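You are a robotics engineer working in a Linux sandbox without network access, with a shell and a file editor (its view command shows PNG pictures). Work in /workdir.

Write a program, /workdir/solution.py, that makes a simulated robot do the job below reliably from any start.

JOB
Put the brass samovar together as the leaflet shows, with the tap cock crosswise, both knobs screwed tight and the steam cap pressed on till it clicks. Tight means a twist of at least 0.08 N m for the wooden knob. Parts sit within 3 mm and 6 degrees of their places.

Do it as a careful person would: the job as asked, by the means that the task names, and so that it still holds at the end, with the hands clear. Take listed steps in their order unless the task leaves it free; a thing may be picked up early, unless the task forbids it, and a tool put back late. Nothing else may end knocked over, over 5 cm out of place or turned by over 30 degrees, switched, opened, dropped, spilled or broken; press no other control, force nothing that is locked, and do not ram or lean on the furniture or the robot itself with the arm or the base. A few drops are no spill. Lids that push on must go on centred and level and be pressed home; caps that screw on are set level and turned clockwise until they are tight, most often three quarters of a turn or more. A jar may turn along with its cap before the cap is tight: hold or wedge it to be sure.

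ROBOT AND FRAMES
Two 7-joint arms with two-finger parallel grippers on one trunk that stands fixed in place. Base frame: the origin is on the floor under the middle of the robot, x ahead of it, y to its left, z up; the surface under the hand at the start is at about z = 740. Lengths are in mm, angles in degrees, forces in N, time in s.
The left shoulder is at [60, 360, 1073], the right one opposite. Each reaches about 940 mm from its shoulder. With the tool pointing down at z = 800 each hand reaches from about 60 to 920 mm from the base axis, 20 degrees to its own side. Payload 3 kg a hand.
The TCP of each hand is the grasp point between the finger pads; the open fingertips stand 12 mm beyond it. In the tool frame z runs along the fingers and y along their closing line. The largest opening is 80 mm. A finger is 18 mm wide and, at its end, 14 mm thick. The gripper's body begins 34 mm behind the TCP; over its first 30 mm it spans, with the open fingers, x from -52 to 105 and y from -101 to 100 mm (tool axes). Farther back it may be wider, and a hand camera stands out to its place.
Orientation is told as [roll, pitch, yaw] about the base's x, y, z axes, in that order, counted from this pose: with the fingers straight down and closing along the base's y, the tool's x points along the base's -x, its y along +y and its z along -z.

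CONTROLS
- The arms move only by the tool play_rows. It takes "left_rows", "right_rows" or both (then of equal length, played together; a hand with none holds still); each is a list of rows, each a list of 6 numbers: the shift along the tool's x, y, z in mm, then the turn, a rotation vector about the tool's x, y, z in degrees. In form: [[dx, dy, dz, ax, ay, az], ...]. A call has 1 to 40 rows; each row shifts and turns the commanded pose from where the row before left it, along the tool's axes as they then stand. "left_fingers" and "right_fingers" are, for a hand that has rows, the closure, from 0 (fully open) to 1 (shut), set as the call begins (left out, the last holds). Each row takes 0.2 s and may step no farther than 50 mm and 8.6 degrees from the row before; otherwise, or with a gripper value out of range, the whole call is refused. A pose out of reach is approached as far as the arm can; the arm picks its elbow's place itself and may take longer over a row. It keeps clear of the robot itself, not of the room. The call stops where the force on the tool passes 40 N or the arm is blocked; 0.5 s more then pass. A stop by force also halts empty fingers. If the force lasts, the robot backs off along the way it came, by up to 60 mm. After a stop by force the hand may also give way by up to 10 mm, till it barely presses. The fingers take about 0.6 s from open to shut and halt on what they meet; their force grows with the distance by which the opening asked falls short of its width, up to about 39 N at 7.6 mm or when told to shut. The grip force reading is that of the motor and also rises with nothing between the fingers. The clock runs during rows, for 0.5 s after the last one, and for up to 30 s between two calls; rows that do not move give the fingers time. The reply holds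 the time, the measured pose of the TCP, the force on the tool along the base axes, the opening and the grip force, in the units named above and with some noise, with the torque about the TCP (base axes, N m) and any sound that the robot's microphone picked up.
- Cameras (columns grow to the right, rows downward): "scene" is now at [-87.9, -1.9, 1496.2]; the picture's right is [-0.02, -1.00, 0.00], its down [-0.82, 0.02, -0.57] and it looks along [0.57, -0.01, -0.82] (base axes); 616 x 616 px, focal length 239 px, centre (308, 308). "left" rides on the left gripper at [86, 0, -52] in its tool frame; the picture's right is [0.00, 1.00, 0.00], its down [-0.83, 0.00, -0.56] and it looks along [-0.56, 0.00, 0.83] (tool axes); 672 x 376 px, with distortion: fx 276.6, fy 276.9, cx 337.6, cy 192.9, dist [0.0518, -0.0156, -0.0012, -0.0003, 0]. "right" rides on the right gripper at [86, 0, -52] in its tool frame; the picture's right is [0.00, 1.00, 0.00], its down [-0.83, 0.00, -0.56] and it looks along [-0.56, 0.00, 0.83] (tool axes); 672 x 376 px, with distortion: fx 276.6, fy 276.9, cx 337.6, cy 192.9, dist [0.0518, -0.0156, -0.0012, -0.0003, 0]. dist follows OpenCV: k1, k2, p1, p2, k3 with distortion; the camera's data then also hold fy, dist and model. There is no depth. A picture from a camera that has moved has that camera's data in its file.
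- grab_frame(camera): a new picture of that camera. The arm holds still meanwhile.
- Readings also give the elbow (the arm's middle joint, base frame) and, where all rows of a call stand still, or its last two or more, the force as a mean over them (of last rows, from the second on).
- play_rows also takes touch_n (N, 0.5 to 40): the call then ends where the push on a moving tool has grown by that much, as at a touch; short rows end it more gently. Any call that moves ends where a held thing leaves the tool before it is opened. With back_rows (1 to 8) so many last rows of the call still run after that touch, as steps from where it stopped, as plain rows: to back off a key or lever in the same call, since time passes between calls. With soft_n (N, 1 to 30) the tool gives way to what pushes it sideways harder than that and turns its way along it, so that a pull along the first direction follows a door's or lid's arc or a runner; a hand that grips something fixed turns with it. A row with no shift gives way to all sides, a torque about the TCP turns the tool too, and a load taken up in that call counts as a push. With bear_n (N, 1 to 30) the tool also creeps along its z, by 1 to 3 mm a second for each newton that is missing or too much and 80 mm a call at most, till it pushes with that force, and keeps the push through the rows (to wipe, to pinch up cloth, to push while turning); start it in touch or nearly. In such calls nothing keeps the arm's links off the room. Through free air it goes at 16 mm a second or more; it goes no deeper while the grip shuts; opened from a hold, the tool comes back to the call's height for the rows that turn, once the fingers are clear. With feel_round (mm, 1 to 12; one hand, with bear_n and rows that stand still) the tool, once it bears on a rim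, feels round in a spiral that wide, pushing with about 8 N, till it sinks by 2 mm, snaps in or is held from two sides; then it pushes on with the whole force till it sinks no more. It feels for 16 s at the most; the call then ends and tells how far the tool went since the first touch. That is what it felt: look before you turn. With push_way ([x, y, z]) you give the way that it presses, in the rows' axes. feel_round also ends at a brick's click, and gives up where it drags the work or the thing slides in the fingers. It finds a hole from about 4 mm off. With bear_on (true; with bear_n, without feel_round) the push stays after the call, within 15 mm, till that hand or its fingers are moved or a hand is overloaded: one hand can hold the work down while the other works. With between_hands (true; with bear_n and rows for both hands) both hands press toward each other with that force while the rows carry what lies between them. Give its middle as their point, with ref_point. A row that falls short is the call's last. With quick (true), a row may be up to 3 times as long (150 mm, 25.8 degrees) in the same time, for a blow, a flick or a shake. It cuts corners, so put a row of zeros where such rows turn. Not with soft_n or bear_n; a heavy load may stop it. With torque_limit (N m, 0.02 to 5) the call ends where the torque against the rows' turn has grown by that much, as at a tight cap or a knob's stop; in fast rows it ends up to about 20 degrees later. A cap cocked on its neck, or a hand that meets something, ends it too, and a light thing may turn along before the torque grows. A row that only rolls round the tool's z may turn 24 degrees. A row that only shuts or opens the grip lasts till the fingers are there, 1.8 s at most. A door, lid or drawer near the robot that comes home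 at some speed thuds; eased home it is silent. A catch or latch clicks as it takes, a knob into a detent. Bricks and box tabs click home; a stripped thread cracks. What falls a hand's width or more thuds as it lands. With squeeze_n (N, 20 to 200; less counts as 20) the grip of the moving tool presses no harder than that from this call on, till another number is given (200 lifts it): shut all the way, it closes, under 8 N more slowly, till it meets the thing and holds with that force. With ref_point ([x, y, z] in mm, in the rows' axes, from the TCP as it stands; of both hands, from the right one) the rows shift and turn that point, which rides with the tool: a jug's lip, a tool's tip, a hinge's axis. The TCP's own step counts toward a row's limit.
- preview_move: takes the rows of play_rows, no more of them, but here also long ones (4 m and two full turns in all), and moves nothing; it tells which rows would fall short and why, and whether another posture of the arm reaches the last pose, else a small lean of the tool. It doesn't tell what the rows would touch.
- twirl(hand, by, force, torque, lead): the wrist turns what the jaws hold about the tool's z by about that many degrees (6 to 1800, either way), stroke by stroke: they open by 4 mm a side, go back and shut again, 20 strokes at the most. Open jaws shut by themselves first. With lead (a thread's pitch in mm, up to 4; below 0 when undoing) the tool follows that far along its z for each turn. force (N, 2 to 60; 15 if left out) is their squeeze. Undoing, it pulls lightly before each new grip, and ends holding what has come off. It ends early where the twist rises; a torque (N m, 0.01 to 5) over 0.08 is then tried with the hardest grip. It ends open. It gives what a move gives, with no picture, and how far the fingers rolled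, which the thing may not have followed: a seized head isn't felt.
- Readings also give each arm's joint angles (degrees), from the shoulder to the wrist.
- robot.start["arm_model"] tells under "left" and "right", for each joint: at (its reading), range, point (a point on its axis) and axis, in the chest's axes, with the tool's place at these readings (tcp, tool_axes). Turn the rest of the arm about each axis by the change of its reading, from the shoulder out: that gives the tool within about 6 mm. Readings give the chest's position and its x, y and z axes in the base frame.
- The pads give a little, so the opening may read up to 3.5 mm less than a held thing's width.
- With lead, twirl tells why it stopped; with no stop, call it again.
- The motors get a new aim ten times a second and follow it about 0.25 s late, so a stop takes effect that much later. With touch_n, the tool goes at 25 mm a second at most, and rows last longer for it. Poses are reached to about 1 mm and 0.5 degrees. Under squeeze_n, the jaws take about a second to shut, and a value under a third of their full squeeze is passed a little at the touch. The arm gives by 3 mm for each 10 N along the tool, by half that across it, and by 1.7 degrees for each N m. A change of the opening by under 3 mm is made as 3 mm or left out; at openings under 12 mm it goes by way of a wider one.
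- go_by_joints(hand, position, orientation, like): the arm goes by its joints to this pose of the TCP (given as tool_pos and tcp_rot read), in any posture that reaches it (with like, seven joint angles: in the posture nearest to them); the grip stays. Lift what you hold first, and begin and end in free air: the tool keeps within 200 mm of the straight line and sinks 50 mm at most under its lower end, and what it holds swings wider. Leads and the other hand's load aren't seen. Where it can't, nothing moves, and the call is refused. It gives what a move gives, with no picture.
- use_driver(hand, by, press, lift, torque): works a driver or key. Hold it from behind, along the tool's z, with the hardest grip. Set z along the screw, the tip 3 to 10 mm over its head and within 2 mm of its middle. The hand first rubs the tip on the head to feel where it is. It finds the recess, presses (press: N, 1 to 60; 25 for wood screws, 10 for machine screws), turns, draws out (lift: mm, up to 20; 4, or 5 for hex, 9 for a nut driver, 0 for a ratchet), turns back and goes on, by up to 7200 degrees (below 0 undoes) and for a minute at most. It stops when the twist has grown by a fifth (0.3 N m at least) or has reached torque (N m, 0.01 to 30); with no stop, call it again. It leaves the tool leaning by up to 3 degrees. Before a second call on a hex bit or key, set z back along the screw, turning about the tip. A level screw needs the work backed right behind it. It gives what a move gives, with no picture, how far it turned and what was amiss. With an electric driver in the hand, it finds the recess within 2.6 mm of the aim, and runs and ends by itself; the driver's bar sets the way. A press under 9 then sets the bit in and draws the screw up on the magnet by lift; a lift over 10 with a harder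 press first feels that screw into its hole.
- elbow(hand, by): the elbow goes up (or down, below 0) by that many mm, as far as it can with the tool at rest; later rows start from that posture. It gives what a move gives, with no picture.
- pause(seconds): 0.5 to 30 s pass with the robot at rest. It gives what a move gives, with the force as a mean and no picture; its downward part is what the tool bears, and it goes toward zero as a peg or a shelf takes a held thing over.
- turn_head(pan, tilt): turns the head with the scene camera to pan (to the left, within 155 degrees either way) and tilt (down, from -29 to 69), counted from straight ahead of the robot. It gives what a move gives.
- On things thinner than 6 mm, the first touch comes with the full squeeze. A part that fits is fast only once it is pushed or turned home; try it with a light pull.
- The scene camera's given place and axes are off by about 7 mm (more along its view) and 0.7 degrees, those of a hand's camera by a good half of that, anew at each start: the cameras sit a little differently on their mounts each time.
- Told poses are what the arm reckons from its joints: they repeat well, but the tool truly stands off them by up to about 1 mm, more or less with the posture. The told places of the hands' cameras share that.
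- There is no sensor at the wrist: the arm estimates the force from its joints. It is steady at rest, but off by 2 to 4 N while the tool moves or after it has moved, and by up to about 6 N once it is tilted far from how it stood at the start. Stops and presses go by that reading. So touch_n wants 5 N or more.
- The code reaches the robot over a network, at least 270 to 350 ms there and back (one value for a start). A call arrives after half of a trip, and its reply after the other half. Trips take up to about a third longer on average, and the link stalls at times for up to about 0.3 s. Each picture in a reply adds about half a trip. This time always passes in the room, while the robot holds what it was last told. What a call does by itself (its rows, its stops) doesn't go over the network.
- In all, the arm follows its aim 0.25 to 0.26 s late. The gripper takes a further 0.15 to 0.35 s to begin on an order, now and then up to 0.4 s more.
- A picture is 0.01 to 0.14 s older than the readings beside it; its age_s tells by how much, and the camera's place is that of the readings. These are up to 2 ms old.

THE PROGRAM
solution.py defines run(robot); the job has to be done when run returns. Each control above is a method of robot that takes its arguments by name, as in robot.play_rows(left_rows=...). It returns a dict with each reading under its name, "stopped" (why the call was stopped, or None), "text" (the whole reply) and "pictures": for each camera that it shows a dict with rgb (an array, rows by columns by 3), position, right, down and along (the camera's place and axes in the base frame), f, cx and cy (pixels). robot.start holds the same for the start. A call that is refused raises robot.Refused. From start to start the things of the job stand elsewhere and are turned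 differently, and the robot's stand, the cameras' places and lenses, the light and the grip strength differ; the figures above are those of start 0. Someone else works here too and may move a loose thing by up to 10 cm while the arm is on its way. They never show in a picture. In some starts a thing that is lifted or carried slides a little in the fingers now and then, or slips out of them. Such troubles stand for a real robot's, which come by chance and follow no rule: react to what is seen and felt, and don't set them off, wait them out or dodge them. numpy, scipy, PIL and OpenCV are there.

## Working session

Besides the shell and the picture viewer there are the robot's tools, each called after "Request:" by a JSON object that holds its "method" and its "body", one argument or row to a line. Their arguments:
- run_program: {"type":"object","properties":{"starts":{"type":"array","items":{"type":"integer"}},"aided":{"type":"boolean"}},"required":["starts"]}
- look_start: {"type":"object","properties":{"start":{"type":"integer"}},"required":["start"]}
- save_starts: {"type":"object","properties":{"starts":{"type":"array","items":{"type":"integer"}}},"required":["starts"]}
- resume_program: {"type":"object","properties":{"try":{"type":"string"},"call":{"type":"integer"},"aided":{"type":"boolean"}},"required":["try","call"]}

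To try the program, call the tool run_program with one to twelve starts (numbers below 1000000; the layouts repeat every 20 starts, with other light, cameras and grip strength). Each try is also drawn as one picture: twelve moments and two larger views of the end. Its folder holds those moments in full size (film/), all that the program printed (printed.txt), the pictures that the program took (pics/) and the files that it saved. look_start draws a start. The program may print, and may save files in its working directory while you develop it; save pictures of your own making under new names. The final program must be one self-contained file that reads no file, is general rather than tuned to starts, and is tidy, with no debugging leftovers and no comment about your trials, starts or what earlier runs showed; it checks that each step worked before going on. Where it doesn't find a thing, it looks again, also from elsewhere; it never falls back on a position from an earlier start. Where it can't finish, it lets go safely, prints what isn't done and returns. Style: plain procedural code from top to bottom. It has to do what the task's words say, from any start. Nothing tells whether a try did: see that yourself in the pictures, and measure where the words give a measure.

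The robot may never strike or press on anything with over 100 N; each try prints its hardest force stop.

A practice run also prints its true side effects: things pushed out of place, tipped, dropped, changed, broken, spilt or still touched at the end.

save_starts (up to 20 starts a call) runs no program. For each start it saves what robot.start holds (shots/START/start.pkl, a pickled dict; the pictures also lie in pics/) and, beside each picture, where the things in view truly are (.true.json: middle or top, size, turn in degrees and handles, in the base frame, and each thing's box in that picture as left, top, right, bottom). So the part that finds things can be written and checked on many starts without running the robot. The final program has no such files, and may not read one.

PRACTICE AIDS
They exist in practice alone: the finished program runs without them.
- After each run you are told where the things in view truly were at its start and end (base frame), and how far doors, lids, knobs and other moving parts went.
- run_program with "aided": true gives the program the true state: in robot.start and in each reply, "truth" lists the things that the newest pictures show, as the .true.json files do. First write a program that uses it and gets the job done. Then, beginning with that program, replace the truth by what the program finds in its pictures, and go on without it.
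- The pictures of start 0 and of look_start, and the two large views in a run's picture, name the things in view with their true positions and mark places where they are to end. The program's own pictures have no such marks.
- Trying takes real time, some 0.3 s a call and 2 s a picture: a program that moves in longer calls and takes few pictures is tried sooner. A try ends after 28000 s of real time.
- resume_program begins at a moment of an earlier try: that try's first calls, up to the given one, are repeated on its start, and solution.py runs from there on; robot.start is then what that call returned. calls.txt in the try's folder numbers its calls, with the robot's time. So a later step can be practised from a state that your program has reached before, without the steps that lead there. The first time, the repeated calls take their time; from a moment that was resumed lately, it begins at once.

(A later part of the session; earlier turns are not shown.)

```bash
cd /workdir; cat src/a_base.py src/b_parts.py src/c_motion.py
```

```text
"""Put the brass samovar together with two arms and their hand cameras.

Poses are 4 x 4 matrices in the base frame; lengths are in mm and angles in degrees.
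"""
from contextlib import suppress

import cv2
import numpy as np
from scipy.ndimage import distance_transform_edt, map_coordinates
from scipy.optimize import least_squares
from scipy.spatial import ConvexHull
from scipy.spatial.transform import Rotation

HANDS = ('left', 'right')
SIDE = {'left': 1, 'right': -1}
OTHER = {'left': 'right', 'right': 'left'}
TABLE = 740.0

LINK = {}       # the robot and its newest readings
AIM = {}        # hand -> the pose that it was last sent to, while it is known
HELD = {}       # hand -> (part, the part's pose in the tool frame)
POSE = {}       # part -> the pose in which it rests, or rested last
STEPS = []      # the parts that are yet to be fitted or checked, in order
FITTED = set()  # the parts that are on the samovar
FAST = set()    # the parts that were felt or heard to go home
FAULTY = set()  # the fitted parts that could not be put right
ROOM = {}       # the table's top, what else stands on it, and the samovar's site
MOUNT = {}      # hand -> the correction of its camera's told pose
BIAS = {}       # hand -> the correction of its told position


class Trouble(Exception):
    """A step did not work out."""


# ---------------------------------------------------------------- geometry

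def shift(x=0.0, y=0.0, z=0.0):
    pose = np.eye(4)
    pose[:3, 3] = x, y, z
    return pose


def turn(x=0.0, y=0.0, z=0.0):
    """The pose that a rotation vector gives."""
    pose = np.eye(4)
    pose[:3, :3] = cv2.Rodrigues(np.radians([x, y, z]))[0]
    return pose


def inverse(pose):
    return np.linalg.inv(pose)


def apply(pose, points):
    return np.asarray(points, float) @ pose[:3, :3].T + pose[:3, 3]


def rotation_of(pose):
    return Rotation.from_matrix(pose[:3, :3]).as_rotvec(degrees=True)


def length(vector):
    return np.linalg.norm(vector, axis=-1)


def wrap(angle):
    return (angle + 180) % 360 - 180


def bearing(vector):
    return np.degrees(np.arctan2(vector[1], vector[0]))


def lean_of(pose):
    """How far a pose's z axis leans from the vertical."""
    return np.degrees(np.arccos(min(1.0, abs(pose[2, 2]))))


def nudge(pose, change, pivot=None):
    """Shift a pose and turn it about a pivot (its own origin if none), both in base axes."""
    pivot = pose[:3, 3] if pivot is None else pivot
    return shift(*pivot + change[:3]) @ turn(*change[3:]) @ shift(*-pivot) @ pose


def raised(pose, height):
    return shift(z=height) @ pose


UPRIGHT = np.eye(4)
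DOWN = turn(y=180)
CAMERA = shift(86.4, 0, -52.1) @ turn(y=-34.2) @ turn(z=90)     # in the tool frame


def tool_at(point, yaw=0.0, tilt=0.0):
    return shift(*point) @ turn(z=yaw) @ turn(y=tilt) @ DOWN


# ---------------------------------------------------------------- the parts' shapes

def block(xs, ys, zs):
    return np.array([(x, y, z) for x in xs for y in ys for z in zs], float)


def lathe(*profile, x=0.0, y=0.0):
    """Points on a turned surface, from (radius, height) pairs."""
    count = 48 if max(radius for radius, _ in profile) > 15 else 24
    angles = np.linspace(0, 2 * np.pi, count, endpoint=False)
    return np.array([(x + radius * np.cos(a), y + radius * np.sin(a), z)
                     for radius, z in profile for a in angles])


def disc(radius, z, x=0.0):
    return lathe((radius, z), (radius, z + 0.1), x=x)


def rod(start, end, radius):
    axis = np.subtract(end, start)
    ring = lathe((radius, 0))[::2, :2] @ np.linalg.svd([axis])[2][1:]
    return np.vstack([ring + start, ring + end])


def piece(colour, points, label=''):
    """A convex piece of one colour; a hole is a dark disc."""
    faces = np.unique(ConvexHull(points).equations.round(3), axis=0)
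    return {'colour': colour, 'points': points, 'faces': faces, 'label': label}


# Every part stands on its origin. On the finished samovar all x axes point the way of the tap.
SHAPES = {
    'foot': [piece('brass', lathe((65.6, 0.5), (65.6, 7.5), (38, 27))),
             piece('brass', lathe((35.5, 24), (35.5, 61.5))),
             piece('hole', disc(30.7, 60.8))],
    'grate': [piece('iron', lathe((29.6, 0.5), (29.6, 3.5))),
              piece('iron', lathe((6, 3), (7.5, 18), (7.5, 25.5)))],
    'boiler': [piece('brass', lathe((41, 0), (48, 8), (69.5, 42), (77.7, 72), (78.7, 92), (73, 125))),
               piece('copper', lathe((23.5, 126), (23.5, 168))),
               piece('hole', disc(19.8, 168), 'chimney'),
               piece('brass', rod((68, 0, 40), (114, 0, 40), 6.7)),
               piece('brass', lathe((11, 25), (11, 53.3), x=122.5), 'socket'),
               piece('hole', disc(6.5, 53.3, x=122.5), 'socket'),
               piece('brass', rod((134, 0, 40), (150, 0, 38), 5)),
               piece('brass', rod((151, 0, 37), (155, 0, 15), 4.5)),
               piece('wood', rod((-22, 108, 109), (22, 108, 109), 7.3)),
               piece('wood', rod((-22, -108, 109), (22, -108, 109), 7.3))],
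    'cock': [piece('brass', lathe((5.6, 1), (5.9, 22))),
             piece('brass', lathe((9.3, 22.3), (9.3, 26))),
             piece('brass', np.array([(x, side * y, z) for x in (-2.8, 2.8) for side in (-1, 1)
                                      for y, z in ((5, 26), (16, 36), (19, 48), (10, 58))], float))],
    'lid': [piece('brass', lathe((65, 0.5), (73.2, 6.5), (73.2, 10.3))),
            piece('brass', lathe((28, 10), (28, 29))),
            piece('steel', lathe((2.6, 11), (2.6, 21), y=58), 'stud 1'),
            piece('steel', lathe((2.6, 11), (2.6, 21), y=-58), 'stud 2'),
            piece('brass', lathe((4.3, 11), (4.3, 21), x=-56), 'vent'),
            piece('hole', disc(1.8, 21, x=-56), 'vent')],
    'knob': [piece('wood', lathe((6.7, 0.3), (6.9, 13))),
             piece('wood', lathe((6.7, 12), (10.1, 19), (9.8, 30.7), (6.7, 34.3)))],
    'cap': [piece('copper', lathe((7.8, 0.2), (7.8, 16.3), (2.3, 19.3))),
            piece('copper', lathe((2.2, 19), (2.2, 23)))],
    'crown': [piece('brass', lathe((28.7, 0.5), (29.5, 26), (29.5, 39.6))),
              piece('hole', disc(18.8, 29))],
    'teapot': [piece('china', lathe((24, 0.5), (24, 11))),
               piece('china', lathe((25, 10), (38, 21), (40.5, 34), (37, 47), (25, 60))),
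               piece('china', lathe((24, 58), (24, 71.7))),
               piece('hole', disc(20.2, 71.7)),
               piece('china', rod((0, -36, 28), (0, -57, 37), 6)),
               piece('china', rod((0, -57, 38), (0, -63, 59), 5.6)),
               piece('china', rod((0, -62, 56), (0, -72, 66), 5.2)),
               piece('china', rod((0, 34, 52), (0, 56, 56), 4.3)),
               piece('china', rod((0, 56, 56), (0, 65, 44), 4.3)),
               piece('china', rod((0, 65, 44), (0, 52, 29), 4.3))],
    'teapot lid': [piece('china', lathe((19.7, 0), (19.7, 6))),
                   piece('red', lathe((24.2, 6), (24.2, 8.5), (6, 15))),
                   piece('china', lathe((5, 15), (7.7, 20), (7.7, 28), (5, 30)))],
    'block': [piece('wood', block((-22, 22), (-22, 22), (0, 30)))],
}

# For finding a part: its colour, the height and radius of its bulk, and the yaws worth trying.
BULK = {'boiler': ('brass', 80, 70, range(0, 360, 8)),
        'lid': ('brass', 10, 68, [0]),
        'foot': ('brass', 12, 58, [0]),
        'teapot': ('china', 42, 34, range(0, 360, 10)),
        'block': ('wood', 25, 20, range(0, 90, 15)),
        'crown': ('brass', 25, 28, [0]),
        'grate': ('iron', 3, 28, [0]),
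        'teapot lid': ('red', 9, 22, [0]),
        'cock': ('brass', 40, 9, range(0, 180, 15)),
        'knob': ('wood', 24, 9, [0]),
        'cap': ('copper', 12, 7, [0])}

# The ways in which a part can lie on its side or on its head, with its bulk over the origin.
LYING = {'knob': [*(shift(z=10.5) @ turn(y=tilt) @ shift(z=-19) for tilt in (92, 79.5)), shift(z=34.3) @ turn(y=180)],
         'cap': [shift(z=8) @ turn(y=90) @ shift(z=-10)],
         'cock': [shift(z=6.3) @ turn(y=101.5) @ shift(z=-40)],
         'crown': [shift(z=29.2) @ turn(y=87) @ shift(z=-20)]}

# For taking a part upright: the height of the TCP on it, and its width there.
GRIPS = {'foot': (50, 72), 'grate': (20, 14.6), 'boiler': (153, 47), 'cock': (46, 37), 'lid': (31, 55.6),
         'knob': (31, 19.2), 'cap': (20.5, 15), 'crown': (35, 58), 'teapot': (75.5, 47.6),
         'teapot lid': (29, 15)}

# For taking it lying: the same at its lower end and at its middle, and its length if it has flat ends.
SIDE_GRIPS = {'knob': ((2, 13), (17.3, 20), 34), 'cap': ((-3, 15), (11.6, 15), 23),
              'cock': ((4, 11.4), (12, 11.4), None), 'crown': ((5, 57.6), (20, 58), None)}

# In the leaflet's order: what a part goes on, its place there, how deep it goes in, what marks the spot.
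SEATS = {'grate': ('foot', (0, 0, 46), 16, None),
         'boiler': ('foot', (0, 0, 54), 8, None),
         'cock': ('boiler', (122.5, 0, 32), 21, 'socket'),
         'lid': ('boiler', (0, 0, 119), 45, 'chimney'),
         'knob 1': ('lid', (0, 58, 11), 11, 'stud 1'),
         'knob 2': ('lid', (0, -58, 11), 11, 'stud 2'),
         'cap': ('lid', (-56, 0, 11), 10, 'vent'),
         'crown': ('boiler', (0, 0, 148), 20, 'chimney'),
         'teapot': ('crown', (0, 0, 30), 10, None),
         'teapot lid': ('teapot', (0, 0, 66.5), 6, None)}


def kind(part):
    return part.rstrip(' 12')


def lies(part, pose):
    return kind(part) in LYING and pose[2, 2] < 0.7


def rest_of(part, pose):
    """The way of resting on the table that comes nearest to a pose."""
    return min([UPRIGHT, *LYING.get(kind(part), [])], key=lambda rest: abs(rest[2, 2] - pose[2, 2]))


def resting(rest, x, y, yaw):
    return shift(x, y, TABLE) @ turn(z=yaw) @ rest

# ---------------------------------------------------------------- the arms' shape and reach

HAND_BODY = np.vstack([
    block((-14, 14), np.linspace(-101, 101, 15), [-34]),
    block((-30, 30), np.linspace(-101, 101, 11), [-95]),
    block((-52, -32), (-17, 0, 17), (-38, -80)),
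    block([91], (-23, 0, 23), [-46]), block([73], (-23, 0, 23), [-59]),
    block([112], (-23, 0, 23), [-75]), block([50], (-15, 15), [-78])])
STILL = [0.0] * 6


def shoulder(hand):
    return np.array([60.0, 360.0 * SIDE[hand], 1073.0])


def hands_for(pose):
    """Both hands, first the one for which a place is at the easier distance."""
    return sorted(HANDS, key=lambda hand: abs(length((pose[:3, 3] - shoulder(hand))[:2]) - 500))


def posture(hand, tool):
    """With the elbow up: wrist, elbow, whether the wrist can bend that way, and its roll."""
    axis = tool[:3, 2]
    knuckle = tool[:3, 3] - 207 * axis
    ahead = np.cross(axis, np.cross(knuckle - shoulder(hand), (0, 0, -1)))
    offset = ahead = ahead / length(ahead)
    for _ in range(3):
        wrist = knuckle - 88 * offset
        span = wrist - shoulder(hand)
        flat = np.array([span[0], span[1], 0]) / length(span[:2])
        slope = np.arctan2(span[2], length(span[:2]))
        cosine = (392.7 ** 2 + span @ span - 326.6 ** 2) / (2 * 392.7 * length(span))
        slope -= np.arccos(np.clip(cosine, -1, 1))
        elbow = wrist - 392.7 * (flat * np.cos(slope) + (0, 0, np.sin(slope)))
        forearm = flat * np.cos(slope - 0.21) + (0, 0, np.sin(slope - 0.21))
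        across = forearm - axis * (forearm @ axis)
        offset = across / length(across) if length(across - ahead * (across @ ahead)) > 0.07 else ahead
    bend = np.degrees(np.arctan2(forearm @ offset, forearm @ axis))
    roll = SIDE[hand] * np.degrees(np.arctan2(-offset @ tool[:3, 1], -offset @ tool[:3, 0]))
    return wrist, elbow, -18 < bend < 165 and offset @ ahead > 0.3, wrap(roll + 45) - 45


def stretch(hand, tool):
    return length(posture(hand, tool)[0] - shoulder(hand))


def in_reach(hand, tool):
    wrist, _, bends, roll = posture(hand, tool)
    return 235 < length(wrist - shoulder(hand)) < 706 and bends and -192 < roll < 104


def balls_at(points, radius):
    """Balls as rows of x, y, z and radius."""
    points = np.reshape(points, (-1, 3))
    return np.c_[points, np.full(len(points), radius)]


def finger_balls(tool, width):
    near = block((-9, 0, 9), (width / 2, width / 2 + 14), (12, -9))
    near = np.vstack([near, block((-10, 10), [width / 2 + 26], [-26])])
    return balls_at(apply(tool, np.vstack([near, near * (1, -1, 1)])), 1)


def arm_balls(hand, tool):
    """Balls that cover hand, wrist and forearm, with a margin."""
    wrist, elbow, _, _ = posture(hand, tool)
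    return np.vstack([balls_at(apply(tool, HAND_BODY), 4),
                      balls_at(apply(tool, block([0], [0], (-125, -165, -207))), 58),
                      balls_at(wrist + np.linspace(0, 1, 9)[:, None] * (elbow - wrist), 72)])


def gap(balls, cylinders):
    """The least distance, up to 60 mm, between balls and upright cylinders (x, y, radius, top)."""
    low, high = (balls[:, :3] - balls[:, 3:]).min(0) - 60, (balls[:, :3] + balls[:, 3:]).max(0) + 60
    near = ((cylinders[:, :2] + cylinders[:, 2:3] > low[:2]) & (cylinders[:, :2] - cylinders[:, 2:3] < high[:2]))
    cylinders = cylinders[near.all(1) & (cylinders[:, 3] > low[2])]
    aside = np.hypot(balls[:, :1] - cylinders[:, 0], balls[:, 1:2] - cylinders[:, 1]) - cylinders[:, 2]
    above = balls[:, 2:3] - cylinders[:, 3]
    apart = np.where((aside > 0) & (above > 0), np.hypot(aside, above), np.maximum(aside, above))
    return (apart - balls[:, 3:]).min(initial=60)


# ---------------------------------------------------------------- moving

def call(control, **arguments):
    reply = getattr(LINK['robot'], control)(**arguments)
    if 'left_tool_pos' in reply:
        LINK['readings'] = reply
        LINK['heard'] += str(reply.get('heard', ''))
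    return reply


def reading(hand, name):
    return LINK['readings'][hand + '_' + name]


def tool_of(hand):
    pose = shift(*BIAS.get(hand, np.zeros(3)) + reading(hand, 'tool_pos'))
    pose[:3, :3] = Rotation.from_euler('xyz', reading(hand, 'tcp_rot'), degrees=True).as_matrix()
    return pose @ DOWN


def play(hand, rows, width=None, **options):
    """Play rows, however many; gives the last reply."""
    if width is not None:
        options[hand + '_fingers'] = float(np.clip(1 - width / 80, 0, 1))
    for first in range(0, len(rows), 40):
        reply = call('play_rows', **{hand + '_rows': rows[first:first + 40]}, **options)
        if reply['stopped']:
            break
    return reply


def rows_along(poses, step):
    """Rows that lead through the poses. They are given in tenths; each makes up for the last one's rounding."""
    rows, here = [], poses[0]
    for start, end in zip(poses, poses[1:]):
        way, spin = (end - start)[:3, 3], rotation_of(inverse(start) @ end)
        count = int(max(length(way) / step, length(spin) / 8.3)) + 1
        for share in np.arange(1, count + 1) / count:
            change = inverse(here) @ shift(*way * share) @ start @ turn(*spin * share)
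            rows.append([round(float(value), 1) for value in (*change[:3, 3], *rotation_of(change))])
            here = here @ shift(*rows[-1][:3]) @ turn(*rows[-1][3:])
    return rows


def miss(hand, goal):
    """How far the tool is from a goal, a degree counting as 2 mm."""
    error = inverse(tool_of(hand)) @ goal
    return max(length(error[:3, 3]), 2 * length(rotation_of(error)))


def origin(hand):
    """Where the next rows start from. The joints' play is averaged out; a load's sag is not."""
    if hand not in AIM or miss(hand, AIM[hand]) > 1.5:
        return tool_of(hand)
    error = inverse(AIM[hand]) @ tool_of(hand)
    return AIM[hand] @ nudge(np.eye(4), 0.4 * np.r_[error[:3, 3], rotation_of(error)])


def follow(hand, poses, step, **options):
    """Go through the poses; gives why the move was stopped, or None."""
    stopped = play(hand, rows_along([origin(hand), *poses], step) + [STILL], **options)['stopped']
    AIM[hand] = tool_of(hand) if stopped else poses[-1]
    return stopped


def slide(hand, goal, step, **options):
    return follow(hand, [goal], step, **options)


def move(hand, goal, step, **options):
    """A straight move that nothing should stop."""
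    stopped = slide(hand, goal, step, **options)
    if stopped:
        raise Trouble(f'the {hand} hand was stopped ({stopped})')


def settle(hand, goal):
    """Take out what is left of the way to a pose in free air."""
    for limit in (0.5, 0.7, 0.9):
        if miss(hand, goal) > limit:
            move(hand, goal, 10)
    if miss(hand, goal) > 2.5:
        raise Trouble(f'the {hand} hand does not get to its goal')


def polar(hand, tool, roll):
    """A tool pose as bearing and distance from the shoulder, height, lean and unwound yaw."""
    away = tool[:3, 3] - shoulder(hand)
    hinge = np.cross((0, 0, -1), tool[:3, 2])
    lean = hinge * np.degrees(np.arccos(np.clip(-tool[2, 2], -1, 1))) / max(length(hinge), 1e-9)
    yaw = bearing(-(turn(*-lean) @ tool)[:3, 0])
    wound = bearing(away) + SIDE[hand] * roll
    return np.array([bearing(away), length(away[:2]), tool[2, 3], *lean[:2], wound + wrap(yaw - wound)])


def from_polar(hand, values):
    """The tool pose for polar values, drawn in or out to where the arm reaches."""
    angle, distance, height, lean_x, lean_y, yaw = values
    outward = np.array([np.cos(np.radians(angle)), np.sin(np.radians(angle)), 0])
    tool = turn(lean_x, lean_y) @ turn(z=yaw) @ DOWN
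    tool[:3, 3] = shoulder(hand) * (1, 1, 0) + distance * outward + (0, 0, height)
    for _ in range(2):
        reach = stretch(hand, tool)
        tool[:3, 3] += outward * (np.clip(reach, 230, 708) - reach)
    return tool


def route(hand, goal, height, step):
    """Poses that rise to a height, swing round the shoulder and come down on the goal."""
    start = polar(hand, tool_of(hand), reading(hand, 'joint angles')[6])
    end = polar(hand, goal, posture(hand, goal)[3])
    corners = [start, start.copy(), end.copy(), end]
    corners[1][2] = corners[2][2] = height
    poses = []
    for here, there in zip(corners, corners[1:]):
        change = there - here
        way = length([np.radians(change[0]) * max(here[1], there[1]), change[1], change[2]])
        count = int(np.ceil(max((way - 1) / (0.95 * step), length(change[3:]) / 8, 0)))
        poses += [from_polar(hand, here + change * k / count) for k in range(1, count + 1)]
    return poses[:-1] + [goal]
```

```bash
cd /workdir; cat src/d_plan.py src/e_look.py
```

```text
# ---------------------------------------------------------------- what is in the way

def standing(*without):
    """The poses of the parts that are in no hand."""
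    return {part: pose for part, pose in POSE.items() if part not in without and part not in dict(HELD.values())}


def update(part, pose):
    """Note a part's pose; what is fitted on it goes along."""
    for other in FITTED:
        if SEATS[other][0] == part and other in POSE:
            update(other, pose @ inverse(POSE[part]) @ POSE[other])
    POSE[part] = pose


def points_of(part):
    return np.vstack([shape['points'] for shape in SHAPES[kind(part)]])


def middle_of(part, pose):
    return apply(pose, (0, 0, points_of(part)[:, 2].max() / 2))


def size_of(part, pose):
    """How far a part reaches out sideways from its middle."""
    return length((apply(pose, points_of(part)) - middle_of(part, pose))[:, :2]).max()


def cylinders_of(part, pose):
    rows = []
    for shape in SHAPES[kind(part)]:
        points = apply(pose, shape['points'])
        (x, y), radius = cv2.minEnclosingCircle(points[:, :2].astype(np.float32))
        rows.append((x, y, radius, points[:, 2].max()))
    return np.array(rows)


def obstacles(*without):
    return np.vstack([ROOM['clutter']] + [cylinders_of(*item) for item in standing(*without).items()])


def map_clutter(views):
    """Cylinders for what else stands on the table. The wide thing is the leaflet, which leans back."""
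    share, weight = ground_map(views, [free_pixels(view, POSE) for view in views], 'table', 0)
    covered = ((share * weight < 0.5) & (weight > 0.5) & ROOM['top']).astype(np.uint8)
    covered = cv2.morphologyEx(covered, cv2.MORPH_OPEN, np.ones((9, 9), np.uint8))
    _, labels, stats, _ = cv2.connectedComponentsWithStats(covered)
    leaning = np.minimum(5.7 * np.cumsum(covered, axis=0), 275)
    tops = TABLE + np.where(stats[labels, cv2.CC_STAT_WIDTH] > 60, leaning, 180)
    cylinders = np.dstack([GROUND[..., :2], np.full(tops.shape, 11), tops])
    return cylinders[::4, ::4][covered[::4, ::4] > 0]


def inland(points):
    """How far points are from the table's edge."""
    cells = (np.reshape(points, (-1, 3))[:, :2] - GROUND[0, 0, :2]) / 4
    return 4 * sample(ROOM['inland'], cells[:, ::-1])


def room_round(balls, cylinders):
    return min(gap(balls, cylinders), (balls[:, 2] - balls[:, 3]).min() - TABLE)


def clearance(hand, tool, cylinders):
    """The room round an arm and what it holds."""
    balls = [arm_balls(hand, tool), finger_balls(tool, reading(hand, 'opening') if hand in HELD else 80)]
    if hand in HELD:
        part, hold = HELD[hand]
        balls.append(balls_at(apply(tool @ hold, points_of(part)[::3]), 12))
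    return room_round(np.vstack(balls), cylinders)


def cruise(hand, goal, width=None):
    """Go to a pose through free air, no higher than it takes to clear everything."""
    cylinders, step = obstacles(), 25 if hand in HELD else 45
    for height in np.arange(max(tool_of(hand)[2, 3], goal[2, 3]), 1250, 20):
        poses = route(hand, goal, height, step)
        if all(clearance(hand, pose, cylinders) > 14 for pose in poses if pose[2, 3] > height - 2):
            break
    else:
        raise Trouble(f'there is no clear way for the {hand} hand')
    stopped = follow(hand, poses, step + 3, width=width)
    if stopped:
        raise Trouble(f'the {hand} hand was stopped on its way ({stopped})')


def untwist(hand):
    """Turn an upper arm that has wound itself round back. Where it stands upright, that hardly moves the tool."""
    outward = 23 * SIDE[hand]
    cruise(hand, from_polar(hand, (outward, 565, 1080, 0, 0, outward)))
    for distance, height in ((505, 1140), (565, 1140), (470, 1160), (620, 1160), (505, 1180)):
        goal = from_polar(hand, (outward, distance, height, 0, 0, outward))
        if abs(reading(hand, 'joint angles')[2]) > 30:
            with suppress(LINK['robot'].Refused):
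                call('go_by_joints', hand=hand, position=goal[:3, 3].tolist(), orientation=[0, 0, outward],
                     like=[-23, 0, 0, 110, 0, 70, 0])
    AIM.pop(hand)


def travel(hand, goal, width=None):
    """Cruise to a pose, starting and ending in the elbow-up posture that the plans count on."""
    if abs(reading(hand, 'joint angles')[2]) > 70:
        untwist(hand)
    cruise(hand, goal, width)
    sag = posture(hand, goal)[1][2] - reading(hand, 'elbow')[2]
    if sag > 25:
        call('elbow', hand=hand, by=float(sag))
    if miss(hand, goal) > 4:
        settle(hand, goal)


def parking(hand):
    return tool_at((430, 520 * SIDE[hand], 1080))


def park(hand):
    if miss(hand, parking(hand)) > 20:
        travel(hand, parking(hand), None if hand in HELD else 80)


# ---------------------------------------------------------------- choosing grips and places

def side_grip(rest, height, yaw, tilt):
    """The tool pose on a lying part, at some height of its axis, with the fingertips off the table."""
    point = apply(rest, (0, 0, height))
    tool = tool_at(point, yaw, tilt) @ shift(z=min(0, point[2] - 13.3 - abs(tilt) / 8))
    return inverse(rest) @ tool


def grips(part, pose, final):
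    """Ways to take a part, for fitting it (final) or just moving it: cost, tool pose on it, width."""
    name, rest, tilts = kind(part), rest_of(part, pose), (0, -10, 10, -20, 20)
    if rest[2, 2] < -0.7:
        return [(abs(tilt) / 2, side_grip(rest, -1.5, yaw, tilt), SIDE_GRIPS[name][0][1])
                for yaw in range(0, 360, 15) for tilt in ([50] if final else tilts)]
    if lies(part, pose):
        (end, thin), (middle, thick), long = SIDE_GRIPS[name]
        if final:
            return [(0, side_grip(rest, end, 0, -np.degrees(np.arcsin(rest[2, 2]))), thin)]
        return [(abs(tilt) / 2 + abs(skew) + 12 * bool(yaw % 180), side_grip(rest, middle, yaw + skew, tilt),
                 long if yaw % 180 else thick)
                for yaw in range(0, 360, 90 if long else 180) for tilt in (*tilts, -30, 30) for skew in (0, -15, 15)]
    height, width = GRIPS[name]
    yaws = {'cock': (0, 180), 'teapot': (-40, -20, 0, 20, 40, 140, 160, 180, 200, 220)}.get(name, range(0, 360, 15))
    if name == 'cock':
        tilts = [-25] if final else [*tilts, -25]
    elif final and name in ('knob', 'cap'):
        tilts = [0]
    elif name == 'lid' and 'knob 1' in FITTED:
        yaws = [yaw for yaw in yaws if 30 <= yaw % 90 <= 60]
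    # The heavy tap is least likely to tip the boiler in the fingers if they close along it.
    return [(abs(tilt) / 2 + (name == 'boiler') * abs(yaw % 180 - 90) / 12,
             tool_at((0, 0, height + (name != 'cock') * abs(tilt) / 10), yaw, tilt), width)
            for yaw in yaws for tilt in tilts]


def opening_for(width):
    return min(80, width + 13)


def strain(hand, tool, width, cylinders, finger_cylinders):
    """What a tool pose costs in lack of room and reach; inf if the arm cannot take it."""
    if not (in_reach(hand, tool) and in_reach(hand, raised(tool, 55))):
        return np.inf
    room = min(room_round(arm_balls(hand, tool), cylinders) + 2, gap(finger_balls(tool, width), finger_cylinders))
    reach, roll = stretch(hand, tool), posture(hand, tool)[3]
    if room < 2.5:
        return np.inf
    return max(0, 22 - room) + max(0, abs(roll) - 70) / 12 + max(0, reach - 650, 280 - reach) / 5


def plan(part, options, goals, hands=HANDS, support=None):
    """The cheapest way to take a part to one of the goals: hand, grip, width and goal, or None.

    Each goal comes with a cost of its own; a goal of None stands for the other hand.
    """
    cylinders, beside = obstacles(part), obstacles(part, support)
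    best, choice = np.inf, None
    for hand in hands:
        costs = [cost + strain(hand, POSE[part] @ grip, opening_for(width), cylinders, beside)
                 for cost, grip, width in options]
        for index in np.argsort(costs):
            _, grip, width = options[index]
            for extra, goal in goals:
                total = costs[index] + extra
                if total < best - 0.5 and goal is not None:
                    total += strain(hand, goal @ grip, opening_for(width), cylinders, beside)
                    total += length(rotation_of(inverse(POSE[part]) @ goal)) / 60
                if total < best - 0.5:
                    best, choice = total, (hand, grip, width, goal)
    return choice


def spins(part, seat):
    """The poses, each with a cost, in which a part may go on its seat."""
    if part == 'boiler':
        return [(abs(yaw), shift(*seat[:3, 3]) @ turn(z=bearing(ROOM['site'][:3, 0]) + yaw)) for yaw in (0, -12, 12)]
    yaws = {'lid': [0], 'teapot': [0], 'cock': (0, 180)}.get(part, range(0, 360, 15))
    return [(0, seat @ turn(z=yaw)) for yaw in yaws]


def tower_on(site):
    return cylinders_of('boiler', raised(site, SEATS['boiler'][1][2]))


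def ease_of_taking(part, pose, hands, cylinders):
    """The least strain with which a part that allows only one or two grips can be taken for fitting."""
    options = grips(part, pose, True)
    if len(options) > 2:
        return 0
    return min(strain(hand, pose @ grip, opening_for(width), cylinders, cylinders)
               for hand in hands for _, grip, width in options)


def spare_places(part, hand, rest):
    """Free places for a part on the table where a hand works with ease, each with a cost."""
    spots = GROUND[::5, ::5].reshape(-1, 3)
    around = np.vstack([obstacles(part), tower_on(ROOM['site'])])
    cylinders = np.vstack([around, tower_on(ROOM['site']) + (0, 0, 75, 0)])
    size = size_of(part, rest)
    free = (length(spots[:, None, :2] - cylinders[:, :2]) - cylinders[:, 2]).min(1) - size
    away = spots - shoulder(hand)
    costs = (np.maximum(0, 100 - free) + np.maximum(0, np.abs(length(away[:, :2]) - 500) - 90)
             + np.maximum(0, 150 - inland(spots)) / 3 + length((spots - POSE[part][:3, 3])[:, :2]) / 15) / 3
    costs[(free < 20) | (inland(spots) < size + 55) | (np.abs(spots[:, 1]) > 470)] = np.inf
    places = []
    for _ in range(5):
        index = costs.argmin()
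        for yaw in range(0, 360, 30):
            place = resting(rest, *spots[index, :2], yaw)
            places.append((costs[index] + 2 * ease_of_taking(part, place, [hand], around), place))
        costs[length(spots - spots[index]) < 70] = np.inf
    return places


def loose():
    """The parts that may be moved about on the table."""
    return standing('foot', 'block', *FITTED)


def elbow_room(part, tower):
    """How much room is to spare between the samovar's site and the hand that is to take a part."""
    needed = 100 if lies(part, POSE[part]) or part == 'cock' else 85
    return gap(balls_at(middle_of(part, POSE[part]), needed), tower) + 35 * (part == 'grate')


def in_the_way(site):
    """The parts that would be hard to take with the samovar on a site."""
    tower = tower_on(site)
    return [part for part, pose in loose().items() if part != 'boiler'
            and (elbow_room(part, tower) < 0 or ease_of_taking(part, pose, HANDS, tower) == np.inf)]


def site_cost(site, slack):
    """What speaks against building the samovar on a site."""
    spot, fixed, tower = site[:3, 3], obstacles(*SEATS, 'foot'), tower_on(site)
    if (max(length((spot - shoulder(hand))[:2]) for hand in HANDS) > 690 + slack or inland(spot) < 90 - slack
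            or gap(balls_at(spot, 90 - slack), np.vstack([fixed, cylinders_of('boiler', POSE['boiler'])])) < 0
            or gap(balls_at(spot + (0, 0, 170), 150 - slack), fixed) < 0):
        return np.inf
    at_tap = site @ tool_at((122.5, 0, 132), 180, -25)
    rooms = [elbow_room(part, tower) for part in loose() if part != 'boiler']
    return (sum(min(250, strain(hand, at_tap, 50, fixed, fixed) / 3) for hand in HANDS)
            + sum(100 if room < 0 else max(0, 40 - room) / 3 for room in rooms))


def choose_site():
    """The best site that both arms reach; the foot's own place is preferred."""
    here = POSE['foot'][:3, 3]
    best = (np.inf, None)
    for spot in [here, *block(np.arange(440, 661, 20), np.arange(-120, 121, 20), [TABLE])]:
        for tap in (180, 150, 210, 120, 240):
            site = shift(*spot[:2], TABLE) @ turn(z=tap)
            cost = site_cost(site, 12 if spot is here else 0)
            if cost == np.inf:
                break
            cost += abs(tap - 180) / 10 + (0 if spot is here else 70 + abs(spot[0] - 560) / 20 + abs(spot[1]) / 15)
            best = min(best, (cost, site), key=lambda option: option[0])
    if best[1] is None:
        raise Trouble('there is no room to build the samovar')
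    return best[1]


def plan_move(part, hands):
    """A way to take a part to a free place; one that lies goes to the other hand, if its lower end is free."""
    pose = POSE[part]
    choice = lies(part, pose) and plan(part, grips(part, pose, True), [(0, None)], hands)
    for hand in hands:
        choice = choice or plan(part, grips(part, pose, False), spare_places(part, hand, rest_of(part, pose)), [hand])
    return choice


def plan_fitting(part, seat, hands):
    return plan(part, grips(part, POSE[part], True), spins(part, seat), hands, SEATS[part][0])


def meeting(giver, part, grip):
    """The part's pose for a handover, low over the table where both arms have room, and the taker's grip."""
    cylinders, taker = obstacles(part) + (0, 0, 10, 10), OTHER[giver]
    take = tool_at((0, 0, GRIPS[kind(part)][0]), 180 + bearing(grip[:3, 2]), -25 if part == 'cock' else 0)
    tilt = -np.degrees(np.arccos(grip[:3, 2] @ take[:3, 2])) / 2
    slopes = {yaw: tool_at((0, 0, 0), yaw - 90 * SIDE[giver], tilt) @ inverse(grip) for yaw in (0, -25, 25)}
    spots = block(np.arange(380, 701, 40), np.arange(-280, 281, 40), np.arange(820, 1100, 30))
    costs = ((spots[:, 2] - 820) / 4 + np.maximum(0, 170 - inland(spots)) / 2 + np.abs(spots[:, 1]) / 50
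             + np.maximum(0, 130 - length((spots - POSE['foot'][:3, 3])[:, :2])))
    best = (np.inf, None)
    for index in costs.argsort():
        for yaw, slope in slopes.items():
            pose, cost = shift(*spots[index]) @ slope, costs[index] + abs(yaw) / 5
            back = pose @ shift(z=75) @ take
            for hand, tool in ((giver, pose @ grip), (taker, pose @ take), (taker, back @ shift(z=-45)),
                               (taker, back @ turn(z=80 * SIDE[giver]))):
                if cost < best[0]:
                    cost += strain(hand, tool, 45, cylinders, cylinders)
            best = min(best, (cost, pose), key=lambda option: option[0])
    if best[1] is None:
        raise Trouble('there is no room for a handover')
    return best[1], take


# ---------------------------------------------------------------- looking

LEVEL = (4, 4, 2, 0, 0, 0)
TURNING = (4, 4, 2, 0, 0, 5)
ANY_WAY = (3, 3, 3, 3, 3, 5)
ROUND = ('lid', 'foot', 'crown', 'teapot lid', 'grate')
LARGEST_FIRST = ('boiler', 'lid', 'foot', 'teapot', 'block', 'crown', 'grate', 'teapot lid', 'cock',
                 'knob 2', 'knob 1', 'cap')


def snap(hand):
    """A view from a hand's camera. Its told place is steadier than the tool's, and so corrects that."""
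    view = make_view(hand, call('grab_frame', camera=hand)['pictures'][hand], reading(hand, 'opening'))
    BIAS[hand] = BIAS.get(hand, 0) + 0.25 * (view['tool'] - tool_of(hand))[:3, 3]
    return view


def look(hand, point, rolls=(90, -90)):
    """Views of a point from close above. Opposite views cancel what is left of the mount's error."""
    park(OTHER[hand])
    away, cylinders = point - shoulder(hand), obstacles()
    for height in np.arange(point[2] + 70, 1250, 15):
        tools = {roll: from_polar(hand, (bearing(away), length(away[:2]), height, 0, 0,
                                         bearing(away) + SIDE[hand] * roll)) for roll in range(-90, 91, 30)}
        if min(clearance(hand, tool, cylinders) for tool in tools.values()) > 22:
            break
    views = []
    for roll in rolls if reading(hand, 'joint angles')[6] > 0 else rolls[::-1]:
        travel(hand, tools[roll], 80)
        views.append(snap(hand))
    return views


def top_of(part):
    return np.append(middle_of(part, POSE[part])[:2], cylinders_of(part, POSE[part])[:, 3].max())


def variants(part, pose):
    """A pose on the table and, if that is easily mistaken for it, the one that points the other way."""
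    if part in ('boiler', 'teapot') or lean_of(pose) > 45:
        return [pose, nudge(pose, np.array([0, 0, 0, 0, 0, 180]), middle_of(part, pose))]
    return [pose]


def turn_lid(pose, known, views):
    """The lid's pose, turned so that its studs and then its vent lie where the views show them."""
    def best(poses, label):
        return max(poses, key=lambda trial: contrast('lid', {**known, 'lid': trial}, views, label))

    pose = best([pose @ turn(z=yaw) for yaw in np.arange(0, 180, 2)], 'stud')
    pose = refine({**known, 'lid': pose}, {'lid': (0, 0, 0, 0, 0, 2)}, views, (3, 2), 'stud')[0]['lid']
    return best([pose @ turn(z=yaw) for yaw in (0, 178, 179, 180, 181, 182, -2, -1, 1, 2)], 'vent')


def fit_on_table(part, pose, known, views):
    """The exact pose of a part on the table from the nearest views, and the share of its outline seen."""
    near = sorted(views, key=lambda view: length(view['camera'][:3, 3] - pose[:3, 3]))[:6]
    freedom = LEVEL if part in ROUND and not lies(part, pose) else TURNING
    poses, shares = refine({**known, part: pose}, {part: freedom}, near, (9, 6, 4, 2.5, 2))
    return raised(poses[part], TABLE + rest_of(part, pose)[2, 3] - poses[part][2, 3]), shares[part]


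def identify(part, views, known, region, belief=None):
    """The pose of a part within a region of the table, or None; an earlier belief has to be clearly beaten."""
    found = [option for rest in [UPRIGHT, *LYING.get(kind(part), [])]
             for option in search(part, rest, views, known, region)[:2]]
    least = max([0.12 if part in ('boiler', 'teapot') else 0.3] + [0.6 * score for score, _ in found])
    fits = [fit_on_table(part, variant, known, views)
            for score, pose in found if score > least for variant in variants(part, pose)]
    needed = {'knob': 0.56, 'cap': 0.56, 'cock': 0.5, 'crown': 0.42}.get(kind(part), 0.33)
    if belief is not None:
        pose, share = fit_on_table(part, belief, known, views)
        fits.append((pose, share + 0.04))
        needed *= 0.75
    return max([(None, needed), *fits], key=lambda fit: fit[1])[0]


def survey(turn_by):
    """Views of the whole table from both hands."""
    views = []
    height = max(1075, obstacles()[:, 3].max(initial=0) + 45)
    for hand in HANDS:
        park(OTHER[hand])
        for x, y, tilt in ((430, 130, 10), (630, 130, 5), (630, 420, 5), (430, 420, 10)):
            travel(hand, tool_at((x, y * SIDE[hand], height), -turn_by * SIDE[hand], tilt), 80)
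            views.append(snap(hand))
    park('right')
    return views


def find_samovar(views):
    """Follow the samovar if it has been pushed along the table."""
    if refine(standing(), {'boiler': TURNING}, views, (9, 6, 4, 2.5, 2))[1]['boiler'] < 0.35:
        region = length((GROUND - POSE['boiler'][:3, 3])[..., :2]) < 150
        found = search('boiler', shift(*SEATS['boiler'][1]), views, standing('foot', *FITTED), region)
        for _, pose in found[:1]:
            update('foot', shift(*(pose - POSE['boiler'])[:2, 3]) @ POSE['foot'])


def on_seat(part):
    """Was the part that is being fitted last known to be at its seat?"""
    return (part == STEPS[0] and part in POSE and SEATS[part][0] in POSE
            and length((POSE[part] - seat_of(part))[:3, 3]) < 25)


def find_parts(views):
    """Find all loose parts anew. One that was put on the samovar and is not on the table is still there."""
    begun = 'boiler' in FITTED
    if begun:
        find_samovar(views)
    sought = [part for part in LARGEST_FIRST if part not in FITTED and not (part == 'foot' and begun)]
    known = standing(*sought, *([] if begun else ['grate']))
    for part in sought:
        pose = identify(part, views, known, ROOM['top'])
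        if pose is not None:
            known[part] = pose
            update(part, pose)
        elif on_seat(part):
            FITTED.add(part)
        else:
            POSE.pop(part, None)


def missing():
    return [part for part in ('foot', *SEATS) if part not in POSE and part not in FITTED]


def calibrate(views):
    """Correct the cameras' mounts by the round parts on the table."""
    known = standing()
    freedom = {part: (10, 10, 0, 0, 0, 0) for part in ROUND if part in known}
    if not freedom:
        raise Trouble('none of the round parts is to be seen')
    POSE.update(refine(known, freedom, views, (12, 8, 5, 3, 2), tune=HANDS)[0])


def take_stock():
    """Survey the table, from other angles too while a part is missing; the first survey also calibrates."""
    views, first = [], not ROOM.get('calibrated')
    for turn_by in (0, 45, -45):
        views += survey(turn_by)
        if first and not turn_by:
            ROOM['top'] = table_top(views)
            ROOM['inland'] = distance_transform_edt(np.pad(ROOM['top'], 1))[1:-1, 1:-1]
            POSE.clear()
            for part in ('boiler', 'lid', 'foot'):
                POSE.update({part: pose for _, pose in search(part, UPRIGHT, views, standing(), ROOM['top'])[:1]})
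            calibrate(views)
        find_parts(views)
        if not missing():
            break
    ROOM['clutter'] = map_clutter(views)
    if first:
        for hand in HANDS:
            part = min((part for part in ROUND if part in POSE),
                       key=lambda part: abs(length((POSE[part][:3, 3] - shoulder(hand))[:2]) - 480))
            views += look(hand, top_of(part), (90, 0, -90))
        calibrate(views)
        POSE.update({part: fit_on_table(part, pose, standing(), views)[0] for part, pose in POSE.items()})
        ROOM['calibrated'] = True


def locate(hand, part):
    """Measure a loose part from close by, following it if it has been moved a little."""
    for _ in range(3):
        expected, known = middle_of(part, POSE[part]), standing(part)
        views = look(hand, top_of(part))
        region = ROOM['top'] & (length((GROUND - expected)[..., :2]) < 140)
        pose = identify(part, views, known, region, POSE[part])
        if pose is None:
            break
        update(part, turn_lid(pose, known, views) if part == 'lid' else pose)
        if length((middle_of(part, pose) - expected)[:2]) < 20:
            return
    raise Trouble(f'the {part} is not where it was')


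def freedom_of(support):
    return TURNING if support in ('boiler', 'lid', 'teapot') else LEVEL


def seat_of(part):
    """Where a part belongs. Tightening the knobs drags the lid clockwise, so it goes on a little short."""
    lead = 2.5 if part == 'lid' and 'knob 2' not in FITTED else 0
    return POSE[SEATS[part][0]] @ shift(*SEATS[part][1]) @ turn(z=lead)


def find_seat(hand, part):
    """Measure the place where a part is to go."""
    support, offset, entry, label = SEATS[part]
    views = look(hand, seat_of(part)[:3, 3] + (0, 0, entry))
    known, shares = refine(standing(part, 'grate'), {support: freedom_of(support)}, views, (10, 6, 4, 2.5, 2))
    if shares[support] < 0.2:
        raise Trouble(f'the {support} is not where it was')
    update(support, raised(known[support], POSE[support][2, 3] - known[support][2, 3]))
    if label:
        known, shares = refine(known, {support: (1.5, 1.5, 1, 0, 0, 0)}, views, (4, 2.5, 2), label)
        if shares[support] < 0.25:
            raise Trouble(f'the place for the {part} is not to be seen')
    seat = seat_of(part)
    seat[:2, 3] = apply(known[support], offset)[:2]
    return seat


def dragged(part):
    """The parts' poses as they should be and, as fastening a part on the lid can turn the lid, may be."""
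    known = standing()
    if SEATS[part][0] != 'lid':
        return [known]
    lids = [known['lid'] @ turn(z=yaw) for yaw in (0, -5, -10, -15, 5)]
    return [{**known, 'lid': lid, part: lid @ inverse(known['lid']) @ known[part]} for lid in lids]


def inspect(hand, part):
    """Measure a part on the samovar: is it down in its place, and does it point the right way?"""
    support = SEATS[part][0]
    for rolls in ((90, -90), (60, 0, -60)):
        views = look(hand, top_of(part), rolls)
        fits = [refine(trial, {part: ANY_WAY, support: freedom_of(support)}, views, (8, 6, 4, 2.5, 2))
                for trial in dragged(part)]
        poses, shares = max(fits, key=lambda fit: sum(fit[1].values()))
        if shares[part] > 0.3:
            break
    else:
        FITTED.discard(part)
        raise Trouble(f'the {part} is not on the {support}')
    update(support, raised(poses[support], POSE[support][2, 3] - poses[support][2, 3]))
    error = inverse(raised(seat_of(part), (poses[support] - POSE[support])[2, 3])) @ poses[part]
    # A knob or the cap hides its own mark on the lid, and the cock's flat plate shows its height poorly.
    seated = (length(error[:2, 3]) < (8 if support == 'lid' else 3.5) and lean_of(error) < 6
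              and -5 < error[2, 3] < (6.5 if part == 'cock' else 3))
    yaw = bearing(error[:3, 0]) if part in ('boiler', 'cock', 'lid', 'teapot') else 0
    update(part, seat_of(part) @ (shift(*error[:2, 3]) @ turn(z=yaw) if seated else error))
    return seated, part == 'boiler' or abs(wrap(2 * yaw) / 2) < 3.2


def spout_end(hand):
    """The height on the boiler at which a hand's camera, in front of the tap, sees the spout end."""
    view, heights = snap(hand), np.arange(24, -2, -0.5)
    pixels = project(view, apply(POSE['boiler'], block([157], (-1.5, 0, 1.5), heights)))
    profile = sample(view['edges']['brass'], pixels).reshape(3, -1).mean(0)
    falls = profile[:-2] - profile[2:]
    return heights[1 + falls.argmax()] if falls.max() > 0.07 else None
```

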